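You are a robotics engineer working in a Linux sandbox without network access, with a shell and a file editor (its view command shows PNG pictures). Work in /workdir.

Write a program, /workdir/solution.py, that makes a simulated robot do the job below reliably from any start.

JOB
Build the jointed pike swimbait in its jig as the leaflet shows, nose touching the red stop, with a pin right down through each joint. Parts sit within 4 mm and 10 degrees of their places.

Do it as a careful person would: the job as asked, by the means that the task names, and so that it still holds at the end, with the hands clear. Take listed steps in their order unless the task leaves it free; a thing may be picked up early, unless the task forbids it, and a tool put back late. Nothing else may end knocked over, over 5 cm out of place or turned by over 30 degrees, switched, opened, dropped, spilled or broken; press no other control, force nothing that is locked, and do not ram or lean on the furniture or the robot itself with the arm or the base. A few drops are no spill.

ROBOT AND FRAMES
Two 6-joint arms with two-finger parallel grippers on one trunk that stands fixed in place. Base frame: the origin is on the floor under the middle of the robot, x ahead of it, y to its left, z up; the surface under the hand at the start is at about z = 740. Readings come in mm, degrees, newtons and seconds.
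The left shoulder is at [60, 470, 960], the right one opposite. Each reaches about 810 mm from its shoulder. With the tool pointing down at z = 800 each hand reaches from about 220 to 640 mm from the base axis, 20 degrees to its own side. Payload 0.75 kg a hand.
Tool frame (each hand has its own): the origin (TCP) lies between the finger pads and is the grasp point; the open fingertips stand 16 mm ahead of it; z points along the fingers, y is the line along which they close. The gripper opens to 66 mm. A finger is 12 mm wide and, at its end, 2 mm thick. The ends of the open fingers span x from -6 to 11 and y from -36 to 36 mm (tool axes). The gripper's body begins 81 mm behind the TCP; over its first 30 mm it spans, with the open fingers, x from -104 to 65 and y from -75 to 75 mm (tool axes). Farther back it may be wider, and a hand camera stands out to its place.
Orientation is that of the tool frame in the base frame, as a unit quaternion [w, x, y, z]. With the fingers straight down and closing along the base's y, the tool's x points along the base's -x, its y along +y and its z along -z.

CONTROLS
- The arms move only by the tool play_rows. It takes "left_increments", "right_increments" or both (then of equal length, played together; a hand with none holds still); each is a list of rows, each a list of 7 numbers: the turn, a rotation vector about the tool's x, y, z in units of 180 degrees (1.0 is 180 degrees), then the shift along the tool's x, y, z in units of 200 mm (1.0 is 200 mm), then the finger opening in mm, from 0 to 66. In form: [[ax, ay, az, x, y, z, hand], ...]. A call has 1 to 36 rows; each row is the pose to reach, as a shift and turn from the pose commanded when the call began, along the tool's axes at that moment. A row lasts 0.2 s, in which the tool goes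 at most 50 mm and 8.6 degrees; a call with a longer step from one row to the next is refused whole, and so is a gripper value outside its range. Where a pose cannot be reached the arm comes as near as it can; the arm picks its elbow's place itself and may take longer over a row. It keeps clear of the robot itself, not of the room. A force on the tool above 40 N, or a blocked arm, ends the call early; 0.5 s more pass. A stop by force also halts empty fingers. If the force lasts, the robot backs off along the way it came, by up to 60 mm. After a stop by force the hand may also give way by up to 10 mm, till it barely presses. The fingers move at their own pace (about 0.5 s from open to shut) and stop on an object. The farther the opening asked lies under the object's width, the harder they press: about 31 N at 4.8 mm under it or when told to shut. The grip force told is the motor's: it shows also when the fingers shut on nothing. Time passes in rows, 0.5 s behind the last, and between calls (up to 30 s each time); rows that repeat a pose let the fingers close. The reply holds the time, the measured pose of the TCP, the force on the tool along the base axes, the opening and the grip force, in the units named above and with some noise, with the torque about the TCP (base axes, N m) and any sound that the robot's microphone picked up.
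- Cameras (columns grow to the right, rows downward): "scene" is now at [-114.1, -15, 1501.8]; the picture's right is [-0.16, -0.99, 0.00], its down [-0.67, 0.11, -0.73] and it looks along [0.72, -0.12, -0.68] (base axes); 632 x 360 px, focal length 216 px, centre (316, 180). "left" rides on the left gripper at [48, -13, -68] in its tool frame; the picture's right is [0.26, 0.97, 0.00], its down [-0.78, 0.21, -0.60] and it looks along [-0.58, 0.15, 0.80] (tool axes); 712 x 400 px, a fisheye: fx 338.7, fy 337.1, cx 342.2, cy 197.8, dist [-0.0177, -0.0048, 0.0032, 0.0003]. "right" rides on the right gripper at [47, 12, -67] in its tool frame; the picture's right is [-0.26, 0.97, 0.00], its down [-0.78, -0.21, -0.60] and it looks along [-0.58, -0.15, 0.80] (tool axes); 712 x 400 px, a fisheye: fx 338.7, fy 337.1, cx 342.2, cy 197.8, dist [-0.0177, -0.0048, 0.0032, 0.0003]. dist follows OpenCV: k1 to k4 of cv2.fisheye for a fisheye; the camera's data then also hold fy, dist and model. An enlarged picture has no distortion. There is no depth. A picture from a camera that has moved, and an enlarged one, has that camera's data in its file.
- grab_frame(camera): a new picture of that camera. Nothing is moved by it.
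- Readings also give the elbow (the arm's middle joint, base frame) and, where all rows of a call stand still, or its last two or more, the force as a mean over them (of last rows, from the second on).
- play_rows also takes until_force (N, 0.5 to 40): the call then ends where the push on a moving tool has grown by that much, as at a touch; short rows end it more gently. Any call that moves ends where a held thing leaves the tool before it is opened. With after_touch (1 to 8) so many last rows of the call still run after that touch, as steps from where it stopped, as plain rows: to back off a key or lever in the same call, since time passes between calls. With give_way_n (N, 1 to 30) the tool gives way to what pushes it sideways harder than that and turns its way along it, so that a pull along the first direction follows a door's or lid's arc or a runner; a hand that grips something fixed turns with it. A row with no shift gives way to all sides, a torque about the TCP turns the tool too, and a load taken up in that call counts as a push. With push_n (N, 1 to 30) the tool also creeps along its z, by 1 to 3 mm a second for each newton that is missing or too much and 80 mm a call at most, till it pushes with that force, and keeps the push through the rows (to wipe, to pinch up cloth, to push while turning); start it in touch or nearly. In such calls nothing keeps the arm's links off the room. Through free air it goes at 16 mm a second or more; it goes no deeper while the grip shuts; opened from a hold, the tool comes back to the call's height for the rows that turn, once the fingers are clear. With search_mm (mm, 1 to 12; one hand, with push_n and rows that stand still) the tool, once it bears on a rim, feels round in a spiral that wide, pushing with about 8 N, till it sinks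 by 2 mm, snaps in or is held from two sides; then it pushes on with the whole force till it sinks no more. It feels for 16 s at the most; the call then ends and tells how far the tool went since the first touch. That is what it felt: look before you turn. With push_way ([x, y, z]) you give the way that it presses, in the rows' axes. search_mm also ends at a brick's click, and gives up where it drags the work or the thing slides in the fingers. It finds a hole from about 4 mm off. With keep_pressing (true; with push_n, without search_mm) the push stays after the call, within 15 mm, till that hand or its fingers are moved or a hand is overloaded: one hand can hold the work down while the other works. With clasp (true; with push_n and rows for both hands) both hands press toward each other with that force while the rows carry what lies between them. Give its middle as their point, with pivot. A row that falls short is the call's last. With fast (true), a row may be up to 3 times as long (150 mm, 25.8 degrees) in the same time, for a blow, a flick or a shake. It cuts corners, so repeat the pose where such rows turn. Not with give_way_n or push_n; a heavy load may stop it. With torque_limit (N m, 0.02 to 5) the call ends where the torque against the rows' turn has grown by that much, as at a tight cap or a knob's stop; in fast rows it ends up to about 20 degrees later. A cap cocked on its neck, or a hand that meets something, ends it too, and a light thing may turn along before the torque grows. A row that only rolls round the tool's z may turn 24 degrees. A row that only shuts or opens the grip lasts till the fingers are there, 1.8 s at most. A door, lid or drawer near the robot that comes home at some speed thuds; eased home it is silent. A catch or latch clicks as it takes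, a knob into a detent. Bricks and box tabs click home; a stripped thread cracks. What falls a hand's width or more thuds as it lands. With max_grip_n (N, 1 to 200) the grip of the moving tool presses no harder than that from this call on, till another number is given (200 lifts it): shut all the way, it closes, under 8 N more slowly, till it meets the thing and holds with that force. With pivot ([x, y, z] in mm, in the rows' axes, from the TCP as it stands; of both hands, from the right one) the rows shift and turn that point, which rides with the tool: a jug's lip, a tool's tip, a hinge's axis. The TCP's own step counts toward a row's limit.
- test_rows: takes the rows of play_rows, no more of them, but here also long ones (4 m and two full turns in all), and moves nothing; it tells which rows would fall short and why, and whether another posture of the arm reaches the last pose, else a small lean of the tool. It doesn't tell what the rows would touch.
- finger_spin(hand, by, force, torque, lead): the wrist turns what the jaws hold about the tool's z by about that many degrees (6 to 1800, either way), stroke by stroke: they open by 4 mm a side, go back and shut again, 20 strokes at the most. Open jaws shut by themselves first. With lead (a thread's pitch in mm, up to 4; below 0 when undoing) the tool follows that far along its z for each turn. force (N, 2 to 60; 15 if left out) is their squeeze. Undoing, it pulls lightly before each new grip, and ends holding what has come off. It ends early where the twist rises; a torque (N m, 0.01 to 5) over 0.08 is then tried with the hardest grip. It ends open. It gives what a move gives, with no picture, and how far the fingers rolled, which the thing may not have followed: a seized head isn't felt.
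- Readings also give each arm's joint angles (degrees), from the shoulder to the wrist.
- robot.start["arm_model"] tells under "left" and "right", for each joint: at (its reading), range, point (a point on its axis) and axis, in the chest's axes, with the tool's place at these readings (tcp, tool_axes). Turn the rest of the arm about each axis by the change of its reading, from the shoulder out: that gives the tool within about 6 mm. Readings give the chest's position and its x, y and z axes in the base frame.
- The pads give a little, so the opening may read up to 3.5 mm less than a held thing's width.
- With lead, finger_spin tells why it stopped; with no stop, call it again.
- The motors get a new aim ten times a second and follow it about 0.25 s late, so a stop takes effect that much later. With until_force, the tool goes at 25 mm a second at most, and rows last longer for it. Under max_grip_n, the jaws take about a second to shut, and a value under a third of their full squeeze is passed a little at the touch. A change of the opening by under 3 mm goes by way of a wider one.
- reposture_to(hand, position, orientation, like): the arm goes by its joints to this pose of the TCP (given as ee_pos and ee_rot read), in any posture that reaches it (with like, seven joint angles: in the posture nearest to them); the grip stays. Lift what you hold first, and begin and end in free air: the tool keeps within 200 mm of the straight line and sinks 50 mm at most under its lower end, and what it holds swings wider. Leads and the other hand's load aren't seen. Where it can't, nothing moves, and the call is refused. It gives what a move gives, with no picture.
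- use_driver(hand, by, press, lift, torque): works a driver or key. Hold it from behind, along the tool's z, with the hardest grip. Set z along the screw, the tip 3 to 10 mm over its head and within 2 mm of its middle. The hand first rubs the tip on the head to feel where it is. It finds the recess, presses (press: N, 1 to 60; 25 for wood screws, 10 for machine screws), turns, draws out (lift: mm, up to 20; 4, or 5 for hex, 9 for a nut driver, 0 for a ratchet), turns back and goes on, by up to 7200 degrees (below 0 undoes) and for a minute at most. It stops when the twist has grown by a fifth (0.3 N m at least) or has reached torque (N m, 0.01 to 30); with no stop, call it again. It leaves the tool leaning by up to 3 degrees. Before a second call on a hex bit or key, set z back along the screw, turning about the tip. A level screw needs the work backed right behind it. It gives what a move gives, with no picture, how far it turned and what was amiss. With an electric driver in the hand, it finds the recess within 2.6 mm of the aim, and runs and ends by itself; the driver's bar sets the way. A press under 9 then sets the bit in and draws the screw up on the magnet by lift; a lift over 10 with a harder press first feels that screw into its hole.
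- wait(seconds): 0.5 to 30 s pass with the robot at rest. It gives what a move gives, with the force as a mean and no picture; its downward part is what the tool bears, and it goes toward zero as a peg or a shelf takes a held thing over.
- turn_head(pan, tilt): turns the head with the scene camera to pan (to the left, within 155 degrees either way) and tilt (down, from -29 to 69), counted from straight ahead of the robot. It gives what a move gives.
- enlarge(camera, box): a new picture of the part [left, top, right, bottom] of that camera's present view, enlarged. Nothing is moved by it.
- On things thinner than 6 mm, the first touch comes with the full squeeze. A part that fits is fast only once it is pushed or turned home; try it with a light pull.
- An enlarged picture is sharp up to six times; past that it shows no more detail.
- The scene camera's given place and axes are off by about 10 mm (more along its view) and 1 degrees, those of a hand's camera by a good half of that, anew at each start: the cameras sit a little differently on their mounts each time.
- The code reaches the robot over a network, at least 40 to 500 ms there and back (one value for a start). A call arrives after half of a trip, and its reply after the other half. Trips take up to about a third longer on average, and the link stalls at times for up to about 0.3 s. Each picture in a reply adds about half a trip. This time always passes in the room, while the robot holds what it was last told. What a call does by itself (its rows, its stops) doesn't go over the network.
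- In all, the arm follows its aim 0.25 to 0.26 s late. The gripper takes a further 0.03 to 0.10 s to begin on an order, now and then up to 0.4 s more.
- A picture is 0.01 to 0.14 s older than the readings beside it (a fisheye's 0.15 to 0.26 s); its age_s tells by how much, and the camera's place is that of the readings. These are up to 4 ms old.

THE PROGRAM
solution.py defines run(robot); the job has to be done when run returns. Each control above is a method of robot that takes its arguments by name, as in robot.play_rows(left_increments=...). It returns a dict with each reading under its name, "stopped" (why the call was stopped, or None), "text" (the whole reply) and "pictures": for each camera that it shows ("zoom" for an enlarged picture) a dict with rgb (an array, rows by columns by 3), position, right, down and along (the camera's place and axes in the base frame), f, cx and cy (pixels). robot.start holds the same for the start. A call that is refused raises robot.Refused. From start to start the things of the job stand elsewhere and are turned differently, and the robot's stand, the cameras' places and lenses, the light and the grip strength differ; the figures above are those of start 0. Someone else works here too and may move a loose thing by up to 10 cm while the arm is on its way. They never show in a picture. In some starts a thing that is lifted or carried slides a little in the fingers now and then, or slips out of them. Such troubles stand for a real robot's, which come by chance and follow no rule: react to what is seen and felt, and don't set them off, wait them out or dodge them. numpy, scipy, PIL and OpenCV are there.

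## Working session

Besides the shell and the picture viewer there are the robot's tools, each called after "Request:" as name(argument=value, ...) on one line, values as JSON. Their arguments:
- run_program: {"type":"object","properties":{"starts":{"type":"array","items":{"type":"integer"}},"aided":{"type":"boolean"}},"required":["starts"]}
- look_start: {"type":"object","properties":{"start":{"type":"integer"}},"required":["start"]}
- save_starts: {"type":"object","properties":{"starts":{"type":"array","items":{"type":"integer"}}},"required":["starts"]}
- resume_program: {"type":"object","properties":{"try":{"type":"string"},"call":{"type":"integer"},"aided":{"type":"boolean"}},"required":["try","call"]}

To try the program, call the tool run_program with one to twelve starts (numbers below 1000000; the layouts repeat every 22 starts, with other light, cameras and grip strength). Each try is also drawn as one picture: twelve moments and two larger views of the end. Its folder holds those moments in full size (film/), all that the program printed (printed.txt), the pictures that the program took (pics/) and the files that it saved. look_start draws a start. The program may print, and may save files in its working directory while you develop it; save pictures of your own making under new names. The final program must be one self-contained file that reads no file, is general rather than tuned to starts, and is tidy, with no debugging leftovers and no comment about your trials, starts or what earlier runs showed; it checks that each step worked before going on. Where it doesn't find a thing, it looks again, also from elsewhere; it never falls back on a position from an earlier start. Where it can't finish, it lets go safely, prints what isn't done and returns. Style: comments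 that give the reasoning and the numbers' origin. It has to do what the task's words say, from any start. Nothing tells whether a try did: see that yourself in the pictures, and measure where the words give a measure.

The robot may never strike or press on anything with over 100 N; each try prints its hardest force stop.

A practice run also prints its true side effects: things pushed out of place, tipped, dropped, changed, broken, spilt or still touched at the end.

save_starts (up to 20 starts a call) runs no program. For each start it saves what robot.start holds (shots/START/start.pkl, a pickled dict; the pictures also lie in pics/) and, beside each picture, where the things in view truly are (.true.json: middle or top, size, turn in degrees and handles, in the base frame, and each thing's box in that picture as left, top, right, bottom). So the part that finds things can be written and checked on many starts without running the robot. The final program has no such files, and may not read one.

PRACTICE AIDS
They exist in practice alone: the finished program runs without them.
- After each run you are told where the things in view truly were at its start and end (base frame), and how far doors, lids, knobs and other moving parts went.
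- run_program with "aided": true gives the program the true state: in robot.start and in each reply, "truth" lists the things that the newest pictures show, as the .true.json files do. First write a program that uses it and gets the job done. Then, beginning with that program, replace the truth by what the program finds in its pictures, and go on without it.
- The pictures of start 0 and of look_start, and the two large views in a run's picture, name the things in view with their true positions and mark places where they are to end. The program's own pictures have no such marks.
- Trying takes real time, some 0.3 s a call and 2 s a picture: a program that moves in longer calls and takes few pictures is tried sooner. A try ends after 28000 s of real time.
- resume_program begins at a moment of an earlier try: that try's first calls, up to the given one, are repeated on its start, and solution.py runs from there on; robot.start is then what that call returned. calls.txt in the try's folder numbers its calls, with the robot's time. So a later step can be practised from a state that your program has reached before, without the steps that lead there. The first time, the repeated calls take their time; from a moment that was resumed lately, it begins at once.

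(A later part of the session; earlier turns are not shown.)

```bash
cd /workdir && cat src/h_hands.py
```

```text
# ---------------------------------------------------------------------------------------------
# Looking, travelling, taking and leaving.
# ---------------------------------------------------------------------------------------------

SPINS = pose(axes=turn(Z, np.arange(0, 360, 10)))  # a pin may be turned any way about its shaft
ASKEW = list(itertools.product((0, -8, 8, -16, 16, -24, 24), (0, -12, 12, -24, 24)))
ANY_PART = plain_boxes((-40, 40, -40, 40, -40, 35))  # room for the longest segment, however it lies
LIGHT_GRIP = 4  # N; a part held so slips in the fingers before the board slides on the table


def kind_of(name):
    return name.rstrip(' 123')


class Hands:
    """Both arms and the cameras at work in the room."""

    def __init__(self, robot):
        self.link = Link(robot)
        self.arms = [Arm(self.link, side) for side in ('left', 'right')]
        self.room = self.scene_lens = None
        self.scene_fix = np.eye(4)  # takes the scene camera's given pose to the one that suits the bench
        self.built = []  # the names of the parts that are in their places

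    @property
    def anchors(self):
        return [self.room.bench, *(self.room.parts[name] for name in self.built)]

    # ----- travelling

    def travel(self, arm, goal):
        """Takes a hand through free air to a pose. If need be the other makes way, and this one goes round."""
        for aside in (None, self.room.other_than(arm), arm):
            if aside:
                self.park(aside)
            angles = self.room.route(arm, goal)
            if angles is not None:
                arm.sweep(angles)
                return self.check_hold(arm)
        raise Trouble(f'no free way for the {arm.side} arm')

    @staticmethod
    def parking(arm):
        """Beside the table's work area and out of the scene camera's view of it."""
        return pose([330, 540 * arm.outward, 1000], DOWN)

    def is_parked(self, arm):
        return norm(place_of(arm.reading) - place_of(self.parking(arm))) < 80

    def park(self, arm):
        if not self.is_parked(arm):
            angles = self.room.route(arm, self.parking(arm)) if self.room else None
            if angles is None:
                if place_of(arm.tool)[2] < 900:  # above that there is nothing on the table
                    arm.glide(shifted(arm.tool, 70 * Z), step=12)
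                start, end = arm.joints(arm.reading), arm.joints(self.parking(arm))
                angles = start + np.linspace(0, 1, 13)[1:, None] * (end - start)
            arm.sweep(angles)

    def make_room(self, arm, tools):
        """Parks the other hand if it is near any of the poses that this one is going to."""
        if self.room.gaps_to_other(arm, np.array(tools)).min() < 30:
            self.park(self.room.other_than(arm))

    # ----- the scene camera

    def scene_view(self, point, width):
        lens = self.scene_lens
        middle, half = lens.pixels(carry(inverse(self.scene_fix), point)), width / 2 / lens.pixel_mm(point)
        half = np.array([half, half * lens.size[1] / lens.size[0]])
        middle = np.clip(middle, half, lens.size - half)
        view = View(self.link.picture('scene', [int(n) for n in (*(middle - half), *(middle + half))]))
        view.pose = self.scene_fix @ view.pose
        return view

    def find_room(self):
        """Finds the bench, looking straight ahead first, and notes the parts that stand in its holders."""
        for pan, tilt in ((5, 50), (-15, 45), (25, 45), (5, 60)):
            self.link.call('turn_head', pan=pan, tilt=tilt)
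            self.scene_lens = View(self.link.picture('scene'))
            mats = patches(colour_mask(self.scene_lens, 'mat'), 300)
            for middle in (self.scene_lens.on_level(mat.mean(0), BOARD_Z) for mat in mats):
                if not 250 < middle[0] < 900:
                    continue
                view = self.scene_view(middle, 1100)
                given = view.pose
                bench = find_bench(view)
                if bench:
                    self.scene_fix, self.room = view.pose @ inverse(given), Room(bench, self.arms)
                    self.room.parts = {name: self.holstered(name) for name in HOLDERS}
                    return view
        raise Trouble('the board with the jig is nowhere to be seen')

    def holstered(self, name):
        """A pin or fin as it stands in its holder."""
        return Thing(SHAPES[kind_of(name)], self.room.bench.pose @ pose(HOLDERS[name]), slack([1, 1, 0.7], 4))

    def overview(self):
        """The whole table with the hands out of the way. The scene camera is set right against the bench anew."""
        for arm in self.arms:
            self.park(arm)
        view = self.scene_view(carry(self.room.bench.pose, [127, 20, 0]), 1100)
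        given = inverse(self.scene_fix) @ view.pose
        fit([view], [self.room.bench], beliefs(view), 12, self.room.things)
        self.scene_fix = view.pose @ inverse(given)
        return view

    def free_colour(self, view, kind):
        """The pixels of a kind's colour that no known part explains. Wood has the colour of brass."""
        colour = colour_mask(view, kind)
        for part in self.room.parts.values():
            colour &= cv2.dilate(np.uint8(view.cover(part)), np.ones((5, 5))) == 0
        if kind == 'pin':
            on_table = view.on_level(np.argwhere(colour)[:, ::-1], TABLE_Z)
            colour[colour] = ~Thing(WOODWORK, self.room.bench.pose).hides(on_table, view.centre)
        return colour

    def spots(self, view, kind):
        """The middles of free patches that have a kind's colour and size, and lie on the table between
        the robot's base and the leaflet. Off the board there are leads as yellow as a pin's head."""
        least, most = (200, np.inf) if kind in SEGMENTS else (10, 150) if kind == 'pin' else (50, 2500)  # square mm
        spots = []
        for patch in patches(self.free_colour(view, kind), 12):
            spot = view.on_level(patch.mean(0), BOARD_Z + (15 if kind in SEGMENTS else 3))
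            x, y, _ = carry(inverse(self.room.bench.pose), spot)
            if kind == 'pin' and not (BOARD[0] - 20 < x < BOARD[1] + 20 and y > -260):
                continue
            area = len(patch) * view.pixel_mm(spot) ** 2
            if spot[0] > 170 and y < (190 if -190 < x < 430 else 300) and least < area < most:
                spots.append(spot)
        return spots

    def identify(self, views, spot, names):
        """Which of some parts lies at a spot of the first view: the score, the name and the thing."""
        ground, colour = Ground(self.room.things), self.free_colour(views[0], kind_of(names[0]))
        found = {name: recognise(views, ground, spot, colour, kind_of(name)) for name in names}
        name = max(found, key=lambda name: found[name][0])
        return found[name][0], name, found[name][1]

    def survey(self, overview):
        """Finds the loose segments in enlarged pictures of the overview's green patches."""
        wanted, spots = list(SEGMENTS), self.spots(overview, 'head')
        while spots and wanted:
            view = self.scene_view(spots[0], 470)
            in_sight = [spot for spot in self.spots(view, 'head') if view.shows(spot, 60)]
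            spots = [spot for spot in spots[1:] if not view.shows(spot, 70)]
            for _ in range(len(wanted) + len(in_sight)):
                if not in_sight or not wanted:
                    break
                score, name, part = self.identify([view], in_sight.pop(0), wanted)
                if score > 0.55:
                    self.room.parts[name] = part
                    wanted.remove(name)
                    # Two segments that touch make one patch: what is left of it is the other one.
                    in_sight = [spot for spot in self.spots(view, 'head') if view.shows(spot, 60)]

    # ----- looking for what has moved or fallen

    def search(self):
        """Ever closer pictures of the board and the table round it: the scene camera's, then the hands'."""
        def tiles(xs, ys):
            from_jig = sorted(([x, y, -15] for x in xs for y in ys), key=lambda at: abs(at[0] - 150) + abs(at[1]))
            return carry(self.room.bench.pose, from_jig)

        yield self.overview()
        for spot in tiles((-170, 130, 430), (-130, 90)):
            for arm in self.arms:
                self.park(arm)
            yield self.scene_view(spot, 440)
        for spot in tiles(range(-190, 500, 130), (-240, -130, -20, 100)):
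            with contextlib.suppress(Trouble):
                yield self.look_down(spot)

    def look_down(self, spot, across=None, width=None):
        """A steep view of a spot, from the nearer hand if it can; enlarged, if a field's width is given."""
        arms = sorted(self.arms, key=lambda arm: norm(arm.shoulder - spot))
        for arm, other in (arms, arms[::-1]):
            self.park(other)
            with contextlib.suppress(Trouble):
                view = self.go_see(arm, spot + np.outer([0, 30], Z), across, slant=35)
                return self.look(arm, spot, width) if width else view
        raise Trouble('no hand finds a place to look from')

    def examine(self, spot, names):
        """Looks at a spot from two sides, and notes which of some parts lies there, and how."""
        kind, found = kind_of(names[0]), []
        width = None if kind in SEGMENTS else 150
        views = [self.look_down(spot, None, width)]
        views.append(self.look_down(spot, views[0].pose[:3, 2], width))
        for view, other in (views, views[::-1]):
            for seen in self.spots(view, kind):
                if norm(view.pixels(seen) - view.pixels(spot)) * view.pixel_mm(spot) < 35:
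                    found.append(self.identify([view, other], view.on_level(view.pixels(seen), spot[2]), names))
        score, name, part = max(found, key=lambda best: best[0], default=(0, None, None))
        # The jig glares from above, and neither a pale underside nor a bright shaft shows an edge against it.
        if score > (0.3 if kind == 'pin' else 0.38):
            part.doubt = part.doubt + slack(1, 2)
            self.room.parts[name] = part

    def seek(self, name):
        """Looks for a pin or fin in its holder; True if it stands there."""
        part = self.holstered(name)
        self.overview()
        view = self.scene_view(part.centre, 440)
        self.align(view, 8)
        if self.track([view], part, 3) > 0.5:
            self.room.parts[name] = part
        return name in self.room.parts

    def find(self, name):
        """Looks for a part that is not where it was believed to be. A segment that has fallen may have
        knocked others away, so every green patch that no part explains is examined."""
        room, kind = self.room, kind_of(name)
        names = [name] if name in HOLDERS else [other for other in SEGMENTS if other not in self.built]
        if name in HOLDERS and self.seek(name):
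            return
        for view in self.search():
            passed = []
            while name not in room.parts or name in SEGMENTS:
                spots = [spot for spot in self.spots(view, kind) if all(norm(spot - old) > 10 for old in passed)]
                if not spots:
                    break
                passed.append(spots[0])
                score, _, part = self.identify([view], spots[0], [name])
                if score > 0.35 or name in SEGMENTS:
                    room.unknown = [Thing(ANY_PART, pose(spot)) for spot in [part.centre, *spots[1:]]]
                    with contextlib.suppress(Trouble):
                        self.examine(part.centre if name in SEGMENTS else carry(part.pose, [0, 0, 0]), names)
                    room.unknown = []
            if name in room.parts:
                return
        raise Missing(f'the {name} is nowhere to be seen')

    # ----- the hands' cameras

    def align(self, view, reach, rolls=(0,), scales=(1,)):
        """Moves a view till the bench and what is built lie right in it; tells how well they do."""
        believed, anchors, things = beliefs(view), self.anchors, self.room.things
        view.pose = inverse(slide(view, anchors, reach, things, rolls, scales)[0]) @ view.pose
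        if reach > 20:
            view.pose = inverse(slide(view, anchors, 12, things, (-2, 0, 2), (0.97, 1, 1.03))[0]) @ view.pose
        fit([view], anchors, believed, min(reach, 7), things)
        return match([view], anchors, things)

    def look(self, arm, point=None, width=None):
        """A picture from a hand, set right against the bench. The arm learns from it where it is."""
        view = arm.look(point, width)
        believed = view.pose, view.doubt
        # How far off the things ahead may show, from the doubt in the camera's place and aim.
        blur = np.sqrt(np.trace(view.doubt[:3, :3])) + 150 * np.sqrt(np.trace(view.doubt[3:, 3:]))
        for reach in (min(4 + 2 * blur, 60), 60):
            wide = reach > 20
            if self.align(view, reach, *([(-8, -4, 0, 4, 8), (0.92, 1, 1.08)] if wide else [])) > 0.4:
                arm.learn(view)
                break
            view.pose, view.doubt = believed
        other = self.room.other_than(arm)
        view.riders += [(finger.shape, inverse(view.pose) @ finger.pose) for finger in other.fingers(other.tool)]
        return view

    def go_see(self, arm, points, across=None, skip=0, slant=55):
        """Brings a hand to where its camera shows some points, passing over the best few places if told.
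        If need be, empty hands are parked first, so that all ways are free."""
        idle = [hand for hand in (self.room.other_than(arm), arm) if not hand.held and not self.is_parked(hand)]
        arm.opening = 0 if arm.held else OPEN
        for aside in (None, *idle):
            if aside:
                self.park(aside)
            for tool in itertools.islice(self.room.viewpoints(arm, points, across, slant), skip, skip + 8):
                angles = self.room.route(arm, tool)
                if angles is not None:
                    arm.sweep(angles)
                    return self.look(arm)
        raise Trouble(f'the {arm.side} hand finds no place to look from')

    def prepare(self, arm):
        """Finds the camera's mount, and the arm's errors from two views of the jig."""
        jig = carry(self.room.bench.pose, [[60 if arm.side == 'left' else 240, y, 0] for y in (-20, 20)])
        arm.opening, sight, mounted = OPEN, None, False
        for looks in range(1, 6):
            tool = next(self.room.viewpoints(arm, jig + 50 * Z, sight), None)
            if tool is None:
                break
            self.travel(arm, tool)
            mounted = mounted or arm.find_mount(arm.look())
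            sight = self.look(arm).pose[:3, 2]
            if mounted and looks >= 2 and arm.is_placed():
                return
        raise Trouble(f"the {arm.side} hand's camera can't make out the jig")

    def track(self, views, part, reach):
        """Fits a part that should be within reach mm of its believed pose; tells how well it shows."""
        believed, things = beliefs(part), self.room.things
        part.pose = slide(views[0], [part], reach, things)[0] @ part.pose
        fit(views, [part], believed, 3, things)
        return match(views, [part], things)

    def measure_grip(self, arm, views):
        """The pads fix the held part across them; along them it may have shifted and swung."""
        part, things, pads, axes = arm.held, self.room.things, carry(arm.tool, PADS), axes_of(arm.tool)
        believed, fits = part.pose, []

        def settle_from(start):
            part.pose = start
            doubt = slack([1.5, 0.8, 1.5], [3, 6, 3], axes, part.centre - pads)
            fit(views, [part], {part: (start, doubt)}, 2.5, things)
            fits.append((np.mean([match([view], [part], things) for view in views]), part.pose))

        settle_from(believed)
        if fits[0][0] < 0.72:
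            # Most often nothing has changed, so another pose has to match clearly better.
            fits[0], part.pose = (fits[0][0] + 0.04, fits[0][1]), believed
            for start in search_plane(views, part, things, pads, axes)[:3]:
                settle_from(start)
        score, part.pose = max(fits, key=lambda found: found[0])
        if score < 0.4:
            arm.follow()
            raise Trouble(f"the part in the {arm.side} hand can't be made out")
        arm.regard(arm.tool)
        return score

    def holds_as_planned(self, arm, views):
        """Measures the grip. False if the part has swung so far that its way has to be planned anew."""
        planned = arm.grip
        self.measure_grip(arm, views)
        return angle_between(planned, arm.grip) < 10

    # ----- taking and leaving

    def holder_of(self, name):
        return next((arm for arm in self.arms if arm.held and arm.held is self.room.parts.get(name)), None)

    def name_of(self, part):
        return {known: name for name, known in self.room.parts.items()}[part]

    def check_hold(self, arm):
        if arm.held and arm.width < 0.4 * arm.grasp.width:
            name = self.name_of(arm.held)
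            arm.held = None
            del self.room.parts[name]
            raise Trouble(f'the {name} has slipped out of the {arm.side} hand')

    def aim(self, name, arm, grasp, tool):
        """Looks at a part that is about to be taken, and moves the tool's planned pose along with it.
        Gives None if the part has to be planned for anew."""
        part, reach = self.room.parts[name], 12 if name in SEGMENTS else 5
        before, giver = part.pose, self.holder_of(name)
        view = self.look(arm) if name in SEGMENTS else self.look(arm, part.centre, 100)
        if not view.shows(carry(part.pose, grasp.point), 30):
            return tool  # to a camera under the hand, the part shows only from nearer by
        if giver:
            self.measure_grip(giver, [view, self.look(giver, part.centre, 100)])
        else:
            loose = slack([reach / 4, reach / 4, reach / 12], [1, 1, reach / 4])
            part.doubt = part.doubt + (slack(0.7, 1) if self.is_holstered(name) else loose)
            if self.track([view], part, reach) < 0.35:
                part.pose = before
                if name not in self.built:
                    del self.room.parts[name]
                    return None
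        moved = carry(part.pose, grasp.point) - carry(before, grasp.point)
        # A pin or fin that stands upright shows end on, which tells little of its angle.
        keeps_angle = name in HOLDERS and (name in self.built or self.is_holstered(name))
        goal = shifted(tool, moved) if keeps_angle else part.pose @ inverse(before) @ tool
        return goal if norm(moved) < 8 and angle_between(goal, tool) < 12 else None

    def is_holstered(self, name):
        """Whether a part stands in one of the holders."""
        frame = inverse(self.room.bench.pose) @ self.room.parts[name].pose
        places = [place for holder, place in HOLDERS.items() if kind_of(holder) == kind_of(name)]
        return frame[2, 2] > 0.9 and any(norm(place_of(frame) - place) < 8 for place in places)

    def take(self, name, arm, grasp, tool, way=Z, force=200):
        """Comes in to a grasp from some way off, looking twice, and grips. False if the part had moved."""
        part = self.room.parts[name]
        arm.opening = OPEN
        self.travel(arm, shifted(tool, 55 * way))
        tool = self.aim(name, arm, grasp, tool)
        if tool is not None:
            arm.opening = wide_enough(grasp.width)
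            arm.settle(shifted(tool, 28 * way), within=2.5, height=6)
            tool = self.aim(name, arm, grasp, tool)
        if tool is None:
            return False
        for _ in range(3):
            arm.settle(shifted(tool, 8 * way), within=1.6, height=3.5)
            if way is Z:
                arm.sink(tool, step=4)  # this doesn't overshoot, and it stops on the part's holder
            else:
                arm.settle(tool, within=1.2, height=1.2)
            if norm(arm.miss(tool, PADS)) < 2.5:
                break
        if norm(arm.miss(tool, PADS)) > 6:
            raise Trouble(f"the {arm.side} hand doesn't get at the {name}")
        if name in HOLDERS and abs(part.pose[2, 2]) < 0.7 and way is Z:
            # A thin, lying thing is only caught with the tips on the ground.
            arm.sink(shifted(tool, -5 * Z), force=3.5, step=2)
        arm.set_fingers(0, force)
        if not max(grasp.width - 4, 0.4 * grasp.width) < arm.width < grasp.width + 3:
            width = arm.width
            self.let_go(arm, grasp.width, way)
            raise Trouble(f'the fingers shut to {width:.1f} mm instead of on the {name}')
        # The pads have centred the part and turned it square to them.
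        grip, closing = inverse(arm.tool) @ part.pose, grasp.pose[:3, 1]
        if kind_of(name) == 'pin':
            grip = (grip @ SPINS)[angle_between(grasp.pose @ grip @ SPINS, np.eye(4)).argmin()]
            closing = np.sign(closing[1]) * Y
        swing = np.cross(axes_of(grip) @ closing, Y)
        point = carry(grip, grasp.point)
        grip = shifted(turned_about(grip, spin(swing), point), -point * Y)
        arm.held, arm.grasp, arm.setbacks = part, grasp._replace(pose=inverse(grip)), 0
        arm.follow()
        return True

    def let_go(self, arm, width, way=Z):
        """Opens the fingers a little, where they are, and draws them clear."""
        arm.relax()
        arm.held = None
        arm.set_fingers(wide_enough(width))
        arm.glide(shifted(arm.tool, 55 * way), step=12)

    def lower(self, arm, place):
        """Lets the held part down on its place; True if it got there. The grip eases, so that it can lie flat."""
        point, goal = carry(arm.grip, arm.held.pivot), place @ arm.grasp.pose
        for _ in range(3):
            arm.settle(shifted(goal, 12 * Z), point, 1.5, 4)
            arm.sink(shifted(goal, -2.5 * Z), point, step=5)
            if arm.miss(goal, point)[2] > -4:
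                arm.set_fingers(0, LIGHT_GRIP)
                return True
        return False

    def station_of(self, name):
        """How a part can be taken where it is."""
        part = self.room.parts[name]
        if kind_of(name) == 'pin' and abs(part.pose[2, 2]) < 0.7:
            shaft = part.pose[:3, 2]
            level = unit(np.cross(Z, shaft))
            return Station(pose(place_of(part.pose), np.array([np.cross(level, shaft), level, shaft]).T))
        if kind_of(name) == 'pin':
            return Station(part.pose @ SPINS)
        if name in SEGMENTS or not self.is_holstered(name):
            return Station(part.pose, askew=ASKEW)
        if name == 'tail fin':
            return Station(part.pose, lever=3)
        # The dorsal fin's holder is at the edge of the reach. Its slot lets it lean by about 10 degrees,
        # and by more as it rises.
        leans = np.arange(-16, 17, 2)
        return Station(part.pose @ turned_about(np.eye(4), turn(X, leans), -10.6 * Z), (leans / 6) ** 2)

    def detours(self, name, effort):
        """The stations at which a part may stop on its way; the more effort, the more of them."""
        kind, part = kind_of(name), self.room.parts[name]
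        if kind in SEGMENTS:
            return relays(self.room, part, [*STANDING, *FLANKS][:2 * effort]) if effort else []
        if kind == 'pin':
            return relays(self.room, part, STANDING[1:]) if effort == 2 else []
        return meetings(self.room, effort == 2) if effort == 2 or kind == 'tail fin' else []

    def plan(self, name, goal, arm=None):
        """The next move of a part toward its goal: the pick-up or, for a hand that holds it, the next stop."""
        part, grasps, start = self.room.parts[name], GRASPS[kind_of(name)], self.station_of(name)
        for effort in range(3):
            if effort == 2:
                spares = spare_grasps(kind_of(name))
                costs = np.min([start.rate(self.room, hand, part, spares)[0] for hand in self.arms], 0)
                limit = min(costs) + 6
                grasps = grasps + [grasp for grasp, cost in zip(spares, costs) if not grasp.fee or cost < limit]
            ways = Ways(self.room, part, grasps + ([arm.grasp] if arm else []), goal, self.detours(name, effort))
            cost, *move = ways.next_stop(arm) if arm else ways.pick_up(start)
            if cost < (np.inf if effort else 25):  # a relay alone costs 20
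                return move
        raise Trouble(f'no hand can bring the {name} to its place')

    def pick_up(self, name, goal):
        if name not in self.room.parts:
            self.find(name)
        try:
            arm, grasp, tool = self.plan(name, goal)
        except Trouble:
            del self.room.parts[name]  # its pose may have been misjudged
            raise
        self.make_room(arm, [tool, shifted(tool, 60 * Z)])
        holstered = self.is_holstered(name)
        if self.take(name, arm, grasp, tool):
            if holstered and not arm.draw_out(arm.held.pose[:3, 2], 18 if kind_of(name) == 'pin' else 11):
                self.let_go(arm, grasp.width)
                del self.room.parts[name]
                raise Trouble(f'the {name} sticks in its holder')
            arm.glide(shifted(arm.tool, (42 if holstered else 60) * Z), step=10)
            self.check_hold(arm)

    def hand_over(self, name, giver, grasp):
        taker, part = self.room.other_than(giver), giver.held
        tool = part.pose @ grasp.pose
        if self.take(name, taker, grasp, tool, -tool[:3, 2]):
            self.let_go(giver, giver.grasp.width, -giver.tool[:3, 2])

    def put_down(self, arm):
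        """Lays the held part on the table before the board, however it is held, to be looked for anew."""
        spot = max(([350, y, TABLE_Z + 30] for y in arm.outward * np.arange(60, 420, 40)),
                   key=lambda spot: self.room.gaps(np.array([spot]), 20, [arm.held]))
        tool = pose(np.array(spot) + 70 * Z, DOWN)
        self.park(self.room.other_than(arm))
        self.travel(arm, tool)
        for _ in range(2):
            if arm.push < TOUCH:
                arm.sink(shifted(tool, -90 * Z), step=5)
        del self.room.parts[self.name_of(arm.held)]
        self.let_go(arm, arm.width)

    def fetch(self, name, goal):
        """Brings a part over a station, by way of relays and the other hand if need be. Gives the hand."""
        for _ in range(12):
            arm = self.holder_of(name)
            if arm is None:
                self.pick_up(name, goal)
                continue
            station, tool, grasp = self.plan(name, goal, arm)
            self.make_room(arm, [tool, shifted(tool, station.rise * Z)])
            self.travel(arm, shifted(tool, station.rise * Z))
            view = self.look(arm)
            # A hand's own camera sees small parts end on; they are measured later, with both cameras.
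            if name in SEGMENTS and not self.holds_as_planned(arm, [view]):
                continue
            if station is goal:
                return arm
            if station.rise == 0:
                self.hand_over(name, arm, grasp)
            else:
                part = arm.held
                self.lower(arm, station.poses[0])
                self.let_go(arm, arm.grasp.width)
                part.pose, part.doubt = station.poses[0], slack([3, 3, 1], 4)
        raise Trouble(f'the {name} keeps getting away')
```

```bash
cd /workdir && cat src/g_plan.py; cat dev/build.py; cat dev/sm.sh dev/lg.sh
```

```text
# ---------------------------------------------------------------------------------------------
# Planning: what is in the way, which grasps serve, and where a camera gets a clear view.
# ---------------------------------------------------------------------------------------------


class Room:
    """What is believed to be where."""

    def __init__(self, bench, arms):
        self.bench, self.arms, self.parts = bench, arms, {}
        # The leaflet stands at least 25 mm behind the board and leans back; the robot has a base plate.
        self.scenery = [Thing(plain_boxes((-200, 450, 0, 60, 0, 300)), bench.pose @ pose([0, 186, -28], turn(X, -18))),
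                        Thing(plain_boxes((-300, 185, -650, 650, 700, 840)), np.eye(4))]
        self.unknown = []  # boxes round what has been sighted but not made out yet

    @property
    def things(self):
        return [self.bench, *self.parts.values()]

    def gaps(self, centres, radii, ignore=()):
        """The least gap between some balls and the room, counted up to 30 mm, for stacks of balls."""
        radii = np.broadcast_to(radii, centres.shape[:-1])
        gaps = np.minimum(centres[..., 2] - TABLE_Z - radii, 30)
        for thing in self.things + self.scenery + self.unknown:
            if thing not in ignore:
                local = carry(inverse(thing.pose), centres)
                near = np.maximum(thing.shape.low - local, local - thing.shape.high).max(-1) - radii < gaps
                gaps[near] = np.minimum(gaps[near], thing.shape.distance(local[near]) - radii[near])
        return gaps.min(-1)

    def other_than(self, arm):
        return next(other for other in self.arms if other is not arm)

    def gaps_to_other(self, arm, tools):
        """The least gap between the arm with its load, at each of some poses, and the other arm where it is."""
        other = self.other_than(arm)
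        (mine, my_radii), (its, its_radii) = arm.laden_balls(tools, OPEN), other.balls(other.tool, other.width, True)
        gaps = cdist(mine.reshape(-1, 3), its) - its_radii
        return (gaps.min(1).reshape(mine.shape[:-1]) - my_radii).min(-1)

    def route(self, arm, goal):
        """Rows of joint angles to a pose: straight in the joints, lifted over what is in the way."""
        start, end = arm.joints(arm.reading), arm.joints(arm.reading_for(goal))
        drawn_in = [0, -25, 25, 0, 0, 0]  # the shoulder back and the elbow bent
        shares = np.linspace(0, 1, 61)
        hump = np.minimum(1, 1.5 * np.sin(np.pi * shares))
        ways = sorted(itertools.product((0, 25, 50, 80, 120), (0, 0.3, 0.6, 1)), key=lambda way: way[0] + 90 * way[1])
        for steepness, (lift, draw) in itertools.product((0, 1), ways):
            # A steep way leaves and arrives straight up and down.
            progress = shares - steepness * np.sin(2 * np.pi * shares) / (2 * np.pi)
            readings = shifted(arm.chain(start + np.outer(progress, end - start) + draw * np.outer(hump, drawn_in))[2],
                               lift * np.outer(hump, Z))
            angles, tools = arm.joints(readings), arm.truth_of(readings)
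            gaps = self.gaps(*arm.laden_balls(tools, arm.width), [arm.held])
            gaps = np.minimum(gaps, self.gaps_to_other(arm, tools) - 10)
            # Under way the arm trails its command, so it needs more room than at either end.
            needed = np.minimum(22, np.minimum(gaps[0] + 60 * shares, gaps[-1] + 60 * shares[::-1]) - 2)
            limit = min(0, *arm.freedom(angles[[0, -1]])) - 0.1
            if np.all(gaps > needed) and arm.freedom(angles).min() > limit and abs(np.diff(angles, axis=0)).max() < 15:
                lengths, turns = norm(np.diff(place_of(tools), axis=0)), angle_between(tools[1:], tools[:-1])
                rows = np.r_[0, np.cumsum(np.maximum(lengths / 44, turns / 7.6) + 1e-6)]  # 88 % of a row's limits
                # Half a row at the start, and a half and a quarter at the end, ease the arm in and out.
                steps = np.r_[0.5, np.ones(int(rows[-1])), 0.5, 0.25]
                at = np.cumsum(steps) * rows[-1] / steps.sum()
                return np.transpose([np.interp(at, rows, column) for column in angles.T])
        return None

    def strain(self, arm, tools):
        """A cost for being near the ends of the joints' ranges; infinite out of reach."""
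        angles = arm.joints(arm.reading_for(tools, 2))
        freedom = arm.freedom(angles)
        stretch = (55 / np.maximum(angles[..., 2], 20)) ** 3  # a stretched arm lands less exactly
        return np.where(freedom > 1.5, 20 / np.maximum(freedom, 1.5) + stretch, np.inf)

    def viewpoints(self, arm, points, across=None, slant=55):
        """Poses from which the hand's camera sees some points, best first: looking so many degrees
        aslant, and across another view if that is given."""
        heading, tilt, roll, upward, distance = grid(range(0, 360, 15), (0, 20, 40, 55), (0, 60, -60, 120, -120, 180),
                                                     (0, 12, 24), (150, 190, 240))
        axes = turn(Z, heading) @ turn(Y, -tilt) @ DOWN @ turn(Z, roll)
        sights = (axes @ axes_of(arm.mount) @ turn(X, upward))[..., 2]
        eyes = points.mean(0) - sights * distance[:, None]
        tools = pose(eyes - axes @ place_of(arm.mount), axes)
        travel = abs(arm.joints(tools) - arm.joints(arm.reading)).max(-1)
        cost = self.strain(arm, tools) + distance / 40 + travel / 60 + ((angle_of(sights, -Z) - slant) / 20) ** 2
        if across is not None:
            cost += 10 * (unit(sights * [1, 1, 0]) @ unit(across * [1, 1, 0])) ** 2
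        other = self.other_than(arm)
        blockers, radii = other.balls(other.tool, other.width, True)
        for index in np.argsort(cost)[:min(400, np.isfinite(cost).sum())]:
            tool, eye = tools[index], eyes[index]
            arm.lens.pose = tool @ arm.mount
            # The other hand needs room to rise.
            if (not arm.lens.shows(points, 25).all() or self.gaps(*arm.balls(tool, OPEN, True)) < 15
                    or self.gaps_to_other(arm, shifted(tool, np.outer([0, -35], Z))).min() < 30):
                continue
            lines = points[:, None] + np.linspace(0.05, 1, 40)[:, None] * (eye - points[:, None])
            if (cdist(lines.reshape(-1, 3), blockers) <= radii).any():
                continue
            covers = [*arm.fingers(tool), *(thing for thing in self.things if thing.distance(points).min() > 6)]
            if not any(cover.hides(points, eye).any() for cover in covers):
                yield tool


# A way to hold a part: the tool's pose in the part's frame, the width held and the point held. A makeshift,
# with which the part can be moved but not built in, has a fee.
Grasp = collections.namedtuple('Grasp', 'pose width point fee')


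def grasps_at(point, depth, closing, width, pitches, fee=0):
    """Grasps of a point at a depth along the fingers, pitched about the closing axis, either way round."""
    along = Y if closing is Z else -Z
    unpitched = np.array([np.cross(closing, along), closing, along]).T
    axes = [turn(closing, pitch) @ unpitched * [side, side, 1] for side in (1, -1) for pitch in pitches]
    return [Grasp(pose(point - tool @ [PADS[0], 0, depth], tool), width, np.array(point, float), fee) for tool in axes]


def segment_grasps(flank_x, flank_width, back_x, back_height):
    """Across the flanks where they are widest, or across back and underside, near the centre of mass."""
    return (grasps_at([flank_x, 0, 22], 11, Y, flank_width, range(0, 360, 10))
            + grasps_at([back_x, 0, back_height / 2], 12, Z, back_height, range(0, 360, 10)))


GRASPS = {
    'head': segment_grasps(47, 26.3, 55, 40.3),
    'chest': segment_grasps(33, 27.8, 33, 44.4),
    'belly': segment_grasps(30, 27.2, 30, 44.4),
    'tail': segment_grasps(27, 23.0, 24, 40.5),
    'pin': grasps_at([0, 0, -PIN_HEAD / 2], 12.5, Y, 7.2, range(-60, -20, 5)),
    'tail fin': [grasp for point in ([16, 0, 2], [24, 0, 2], [34, 0, 3], [45, 0, 13])
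                 for grasp in grasps_at(point, 11, Y, 3.7, range(-65, 70, 5))]
    # The bead is round, so the fingers may turn about it till they come near the neck.
    + [grasp._replace(pose=pose(axes=turn(Z, yaw)) @ grasp.pose) for yaw in (-16, -8, 0, 8, 16)
       for grasp in grasps_at([-0.5, 0, 7], 12.5, Y, 6.5, range(-50, -20, 5))],
    'dorsal fin': grasps_at([4, 0, 10], 12, Y, 3.5, range(-65, 70, 5)),
}


def tip_grasps(point, height, closing, width, upright, tilts, fee):
    """Grasps of a thin, lying part at a point so high over the ground, which the fingers' corners just clear.
    upright is the pitch at which the fingers stand straight down."""
    depths = 16 + (5.1 * np.sin(np.radians(np.abs(tilts))) - height + 0.5) / np.cos(np.radians(tilts))
    return [grasp for tilt, depth in zip(tilts, depths)
            for grasp in grasps_at(point, depth, closing, width, [upright + tilt], fee)]


def spare_grasps(kind):
    """More grasps for a part that has fallen: a segment anywhere along it, a pin or fin with the very tips,
    and a dorsal fin that stands on its blade by its tab."""
    if kind == 'pin':
        # Closing on the shaft, the fingers turn a pin that lies askew between them.
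        return tip_grasps([0, 0, -PIN_HEAD / 2], 3.6, Y, 7.2, -90, [25, 30, 35], 0) + [
            grasp._replace(pose=turned_about(grasp.pose, turn(X, yaw), grasp.point))
            for (z, height), yaw in itertools.product(((-14, 2.9), (-22, 2.6), (-30, 2.2)), range(-45, 50, 15))
            for grasp in tip_grasps([0, 0, z], height, Y, 3.5, -90, range(-45, 50, 15), 1 + (yaw / 25) ** 2)]
    if kind == 'tail fin':
        # Between the bead's round ends it may swivel, so that is the last resort.
        root, bead = ([14, 0, 0], 2.8, Z, 18), ([0, 0, 0], 3.25, Z, 20.6)
        return [grasp for (hold, fee), upright in itertools.product(((root, 1), (bead, 10)), (0, 180))
                for grasp in tip_grasps(*hold, upright, range(-40, 50, 10), fee)]
    if kind == 'dorsal fin':
        return grasps_at([0, 0, -9], 12, Y, 3.2, range(90, 280, 15), 1) + [
            grasp for upright in (-90, 90)
            for grasp in tip_grasps([0, 0, -9], 1.7, X, 14.6, upright, range(-40, 50, 10), 1)]
    shape, grasps = SHAPES[kind], []
    for x in np.arange(20 if kind == 'head' else 6, shape.high[0] - 2, 9):
        section = shape.surface[abs(shape.surface[:, 0] - x) < 3]
        point, (_, width, height) = [x, 0, (section.min(0) + section.max(0))[2] / 2], np.ptp(section, axis=0)
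        fee = 1 + ((x - GRASPS[kind][0].point[0]) / 20) ** 2  # far from the centre of mass it may swing
        grasps += grasps_at(point, 13, Z, height, range(0, 360, 15), fee)
        if shape.holds(np.array([point]) + [3, width / 3, 0]).all():  # not in the gap of the fork
            grasps += grasps_at(point, 13, Y, width, range(0, 360, 15), fee)
    return grasps


def wide_enough(width):
    return min(OPEN, width + 16)


class Station:
    """A place at which a part is taken or left: the part's poses there, any of which will do at its fee.
    The hand comes from rise mm above. At a pick-up the fingers may also come askew, since the part turns
    as they close. sights are points of the part that have to be steered there by eye. A part that
    slides along its z axis in a socket locks if it is held far from that axis; lever mm cost 1."""

    def __init__(self, poses, fees=0.0, askew=((0, 0),), rise=52.0, sights=None, lever=np.inf):
        self.poses, self.askew = np.reshape(poses, (-1, 4, 4)), np.array(askew, float)
        self.fees, self.rise, self.sights, self.lever = fees * np.ones(len(self.poses)), rise, sights, lever

    def rate(self, room, arm, part, grasps):
        """For each grasp the cost of its best tool pose here, and that pose."""
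        holds, widths = np.array([grasp.pose for grasp in grasps]), np.array([grasp.width for grasp in grasps])
        lean, twist = self.askew.T
        skew = pose(PADS) @ pose(axes=turn(X, lean) @ turn(Z, twist)) @ pose(-PADS)
        tools = (self.poses[None, :, None] @ holds[:, None, None] @ skew).reshape(len(grasps), -1, 4, 4)
        tilt = angle_of(tools[..., :3, 2], -Z)
        cost = (tilt / 35) ** 2 + np.add.outer(self.fees, norm(self.askew) / 4 + (norm(self.askew) / 8) ** 2).ravel()
        cost += np.array([[grasp.fee + (norm(grasp.point[:2]) / self.lever) ** 2] for grasp in grasps])
        if self.rise:
            cost[(tilt > 66) | (abs(tools[..., 2, 1]) > 0.45)] = np.inf
        for height in (0, self.rise):
            usable = np.isfinite(cost)
            cost[usable] += room.strain(arm, shifted(tools[usable], height * Z)) * (0.5 if self.sights is None else 1.5)
        # Only each grasp's best few poses are worth the test for room.
        cost[cost > np.sort(cost, 1)[:, :12][:, -1:]] = np.inf
        for width in np.unique(widths):
            usable = np.isfinite(cost) & (widths == width)[:, None]
            if usable.any():
                way_in = shifted(tools[usable][:, None], np.outer([0, 0.25, 0.5, 1], self.rise * Z))
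                centres, radii = arm.balls(way_in, wide_enough(width))
                if self.sights is None:  # over a hole the shut fingers stop short, anywhere else they need room too
                    centres = np.concatenate([centres, arm.balls(way_in[:, :1], width)[0]], 1)
                # The fingers come down beside the part, but the hand's body has to clear the part too.
                body = carry(inverse(self.poses[0]), centres[..., -len(BODY_BALLS):, :])
                to_part = (part.shape.distance(body) - BODY_BALLS[:, 3]).min(-1)
                gap = np.minimum(room.gaps(centres, radii, [part]), to_part).min(-1)
                cost[usable] += np.where(gap > -0.8, 8 / np.maximum(1 + gap, 0.2), np.inf)
        if self.sights is not None:
            for index, grasp in enumerate(grasps):
                arm.lens.pose = grasp.pose @ arm.mount
                cost[index] += 12 * (1 - arm.lens.unhidden(self.sights, arm.fingers(grasp.pose, grasp.width)).mean())
        best = cost.argmin(1)
        return cost[np.arange(len(cost)), best], tools[np.arange(len(cost)), best]


def relays(room, part, rests):
    """Free, level spots at which a part can be put down to be taken anew, by the other hand or another way."""
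    spots = [[352, y, 0] for y in range(-180, 360, 60)]
    spots += [carry(room.bench.pose, [x, y, 0]) * [1, 1, 0] for x in (-160, -90, 400) for y in (-20, 50)]
    ground, spots = Ground([thing for thing in room.things if thing is not part]), np.array(spots, float)
    x, y = grid(*[np.arange(-60, 61, 5)] * 2)
    around = np.c_[x, y, 0 * x]
    heights = ground.under(spots[:, None] + around)
    is_level = np.ptp(heights[:, norm(around) < 42], axis=1) < 1
    spots = spots[is_level & (heights[:, norm(around) < 62].max(1) < BOARD_Z + 1)]
    ways = np.array([turn(Z, yaw) @ rest for rest in rests for yaw in range(0, 360, 30)])
    return [Station(pose(spot + height * Z - axes @ part.shape.centre, axes))
            for spot, row in zip(spots, ground.resting(part.shape, ways, spots)) for axes, height in zip(ways, row)]


def meetings(room, aslant):
    """Poses in the air at which a fin can go from hand to hand; near the jig, so that both hands see it.
    One that was picked up as it had fallen is held aslant, with a hand to either side of it."""
    ways = [(y, turn(Z, yaw)) for y in (-40, 20, 80) for yaw in (-105, -90, -75, 75, 90, 105)]
    if aslant:
        slants = [*turn(X, np.array([-60, -35, 35, 60])), *turn(Y, np.array([-70, 70]))]
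        ways += [(20, turn(Z, yaw) @ slant) for yaw in range(0, 360, 30) for slant in slants]
    return [Station(pose([room.bench.centre[0] - 70, y, CHANNEL_Z + 110], axes), rise=0.0) for y, axes in ways]


def clashes(arm, grasps):
    """A cost for each pair of grasps that two hands hold at once; infinite where they would touch."""
    centres, radii = map(np.array, zip(*(arm.balls(grasp.pose, grasp.width + 8) for grasp in grasps)))
    gaps = np.array([((cdist(centres.reshape(-1, 3), mine) - radii[0]).min(1).reshape(radii.shape) - radii).min(1)
                     for mine in centres])
    return np.where(gaps > 5, 30 / np.maximum(gaps, 5), np.inf)


class Ways:
    """The cheapest ways of a part to its goal, over up to three of some other stations: those on the
    ground, where any hand may take it anew, and those in the air, where the other hand takes it."""

    def __init__(self, room, part, grasps, goal, others):
        self.room, self.part, self.grasps, self.stations = room, part, grasps, [goal, *others]
        rated = [[station.rate(room, arm, part, grasps) for station in self.stations] for arm in room.arms]
        # All of these go by arm, station and grasp.
        costs, self.tools = (np.array([[pair[k] for pair in row] for row in rated]) for k in (0, 1))
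        costs[:, 0, [grasp.fee > 0 for grasp in grasps]] = np.inf
        in_air = np.array([station.rise == 0 for station in self.stations])
        self.clashes = clashes(room.arms[0], grasps) if in_air.any() else np.zeros((len(grasps),) * 2)
        self.leaving = np.where(np.arange(len(self.stations))[:, None] == 0, costs, np.inf)
        for _ in range(3):
            self.taking = costs + self.leaving.min(1)[:, None]
            after = np.broadcast_to(20 + self.taking.min((0, 2))[:, None], costs.shape).copy()
            after[:, in_air] = (self.taking[::-1, in_air, None] + self.clashes).min(-1)
            after[:, 0] = 0
            self.leaving = costs + after

    def pick_up(self, start):
        """From a station: the cost, the hand that takes the part, its grasp and its tool's pose."""
        costs, tools = zip(*(start.rate(self.room, arm, self.part, self.grasps) for arm in self.room.arms))
        costs = costs + self.leaving.min(1)
        hand, grasp = np.unravel_index(costs.argmin(), costs.shape)
        return costs.min(), self.room.arms[hand], self.grasps[grasp], tools[hand][grasp]

    def next_stop(self, arm):
        """For a hand that has the last grasp: the cost, the next station, the tool's pose there, and
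        the other hand's grasp in case it takes the part there."""
        hand = self.room.arms.index(arm)
        stop = self.leaving[hand, :, -1].argmin()
        grasp = self.grasps[(self.taking[1 - hand, stop] + self.clashes[-1]).argmin()]
        return self.leaving[hand, stop, -1], self.stations[stop], self.tools[hand, stop, -1], grasp
import glob,sys
s='\n\n\n'.join(open(f).read().strip('\n') for f in sorted(glob.glob('/workdir/src/[a-z]_*.py')))+'\n'
for extra in sys.argv[1:]:
    s+='\n\n'+(open('/workdir/dev/'+extra).read() if extra.endswith('.py') else extra+'\n')
open('/workdir/solution.py','w').write(s)
compile(s,'solution.py','exec')
print(len(s.splitlines()),'lines')
#!/bin/bash
# dev/sm.sh RUN [pattern] : summary
grep "CHECKPOINT\|TROUBLE\|PRESS\|TRUE_UP\|NOT TAKEN\|real .* pictures${2:+\\|$2}" /workdir/runs/$1/log.txt | sed 's/=== CHECKPOINT/==/; s/real [0-9]* cpu.*//; s/  */ /g; s/\[ /[/g' | awk '{$2=""; print}' | cut -c1-${W:-110} | tr '\n' '|'; echo
#!/bin/bash
# dev/lg.sh RUN from to [extra grep -v pattern]
awk -v a=$2 -v b=$3 '($1+0>=a && $1+0<=b) || $1+0==0' /workdir/runs/$1/log.txt | grep -v "align pic\|^    \+[a-z~^]\|^  File\|${4:-zzzz}" | cut -c1-${W:-175}
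```

```bash
cd /workdir && for r in 180 181 183 184; do echo "== $r"; grep -n "shut to\|PICK\|plan\b" runs/040_start$r/log.txt | cut -c1-220 | head -24; done
```

```text
== 180
399: 370  667.2 TROUBLE the fingers shut to 0.2 mm instead of on the tail fin
417: 384  692.8 TROUBLE the fingers shut to 0.0 mm instead of on the tail fin
435: 400  720.1 TROUBLE the fingers shut to 0.4 mm instead of on the tail fin
453: 416  747.1 TROUBLE the fingers shut to 0.0 mm instead of on the tail fin
490: 445  836.5 TROUBLE the fingers shut to 6.7 mm instead of on the tail fin
== 181
407: 419  802.8 TROUBLE the fingers shut to 0.0 mm instead of on the tail fin
430: 435  836.2 TROUBLE the fingers shut to 0.0 mm instead of on the tail fin
477: 478  943.6 TROUBLE the fingers shut to 0.3 mm instead of on the tail fin
== 183
506: 496  977.2 TROUBLE the fingers shut to 0.0 mm instead of on the tail fin
== 184
416: 404  665.3 TROUBLE the fingers shut to 0.0 mm instead of on the tail fin
```

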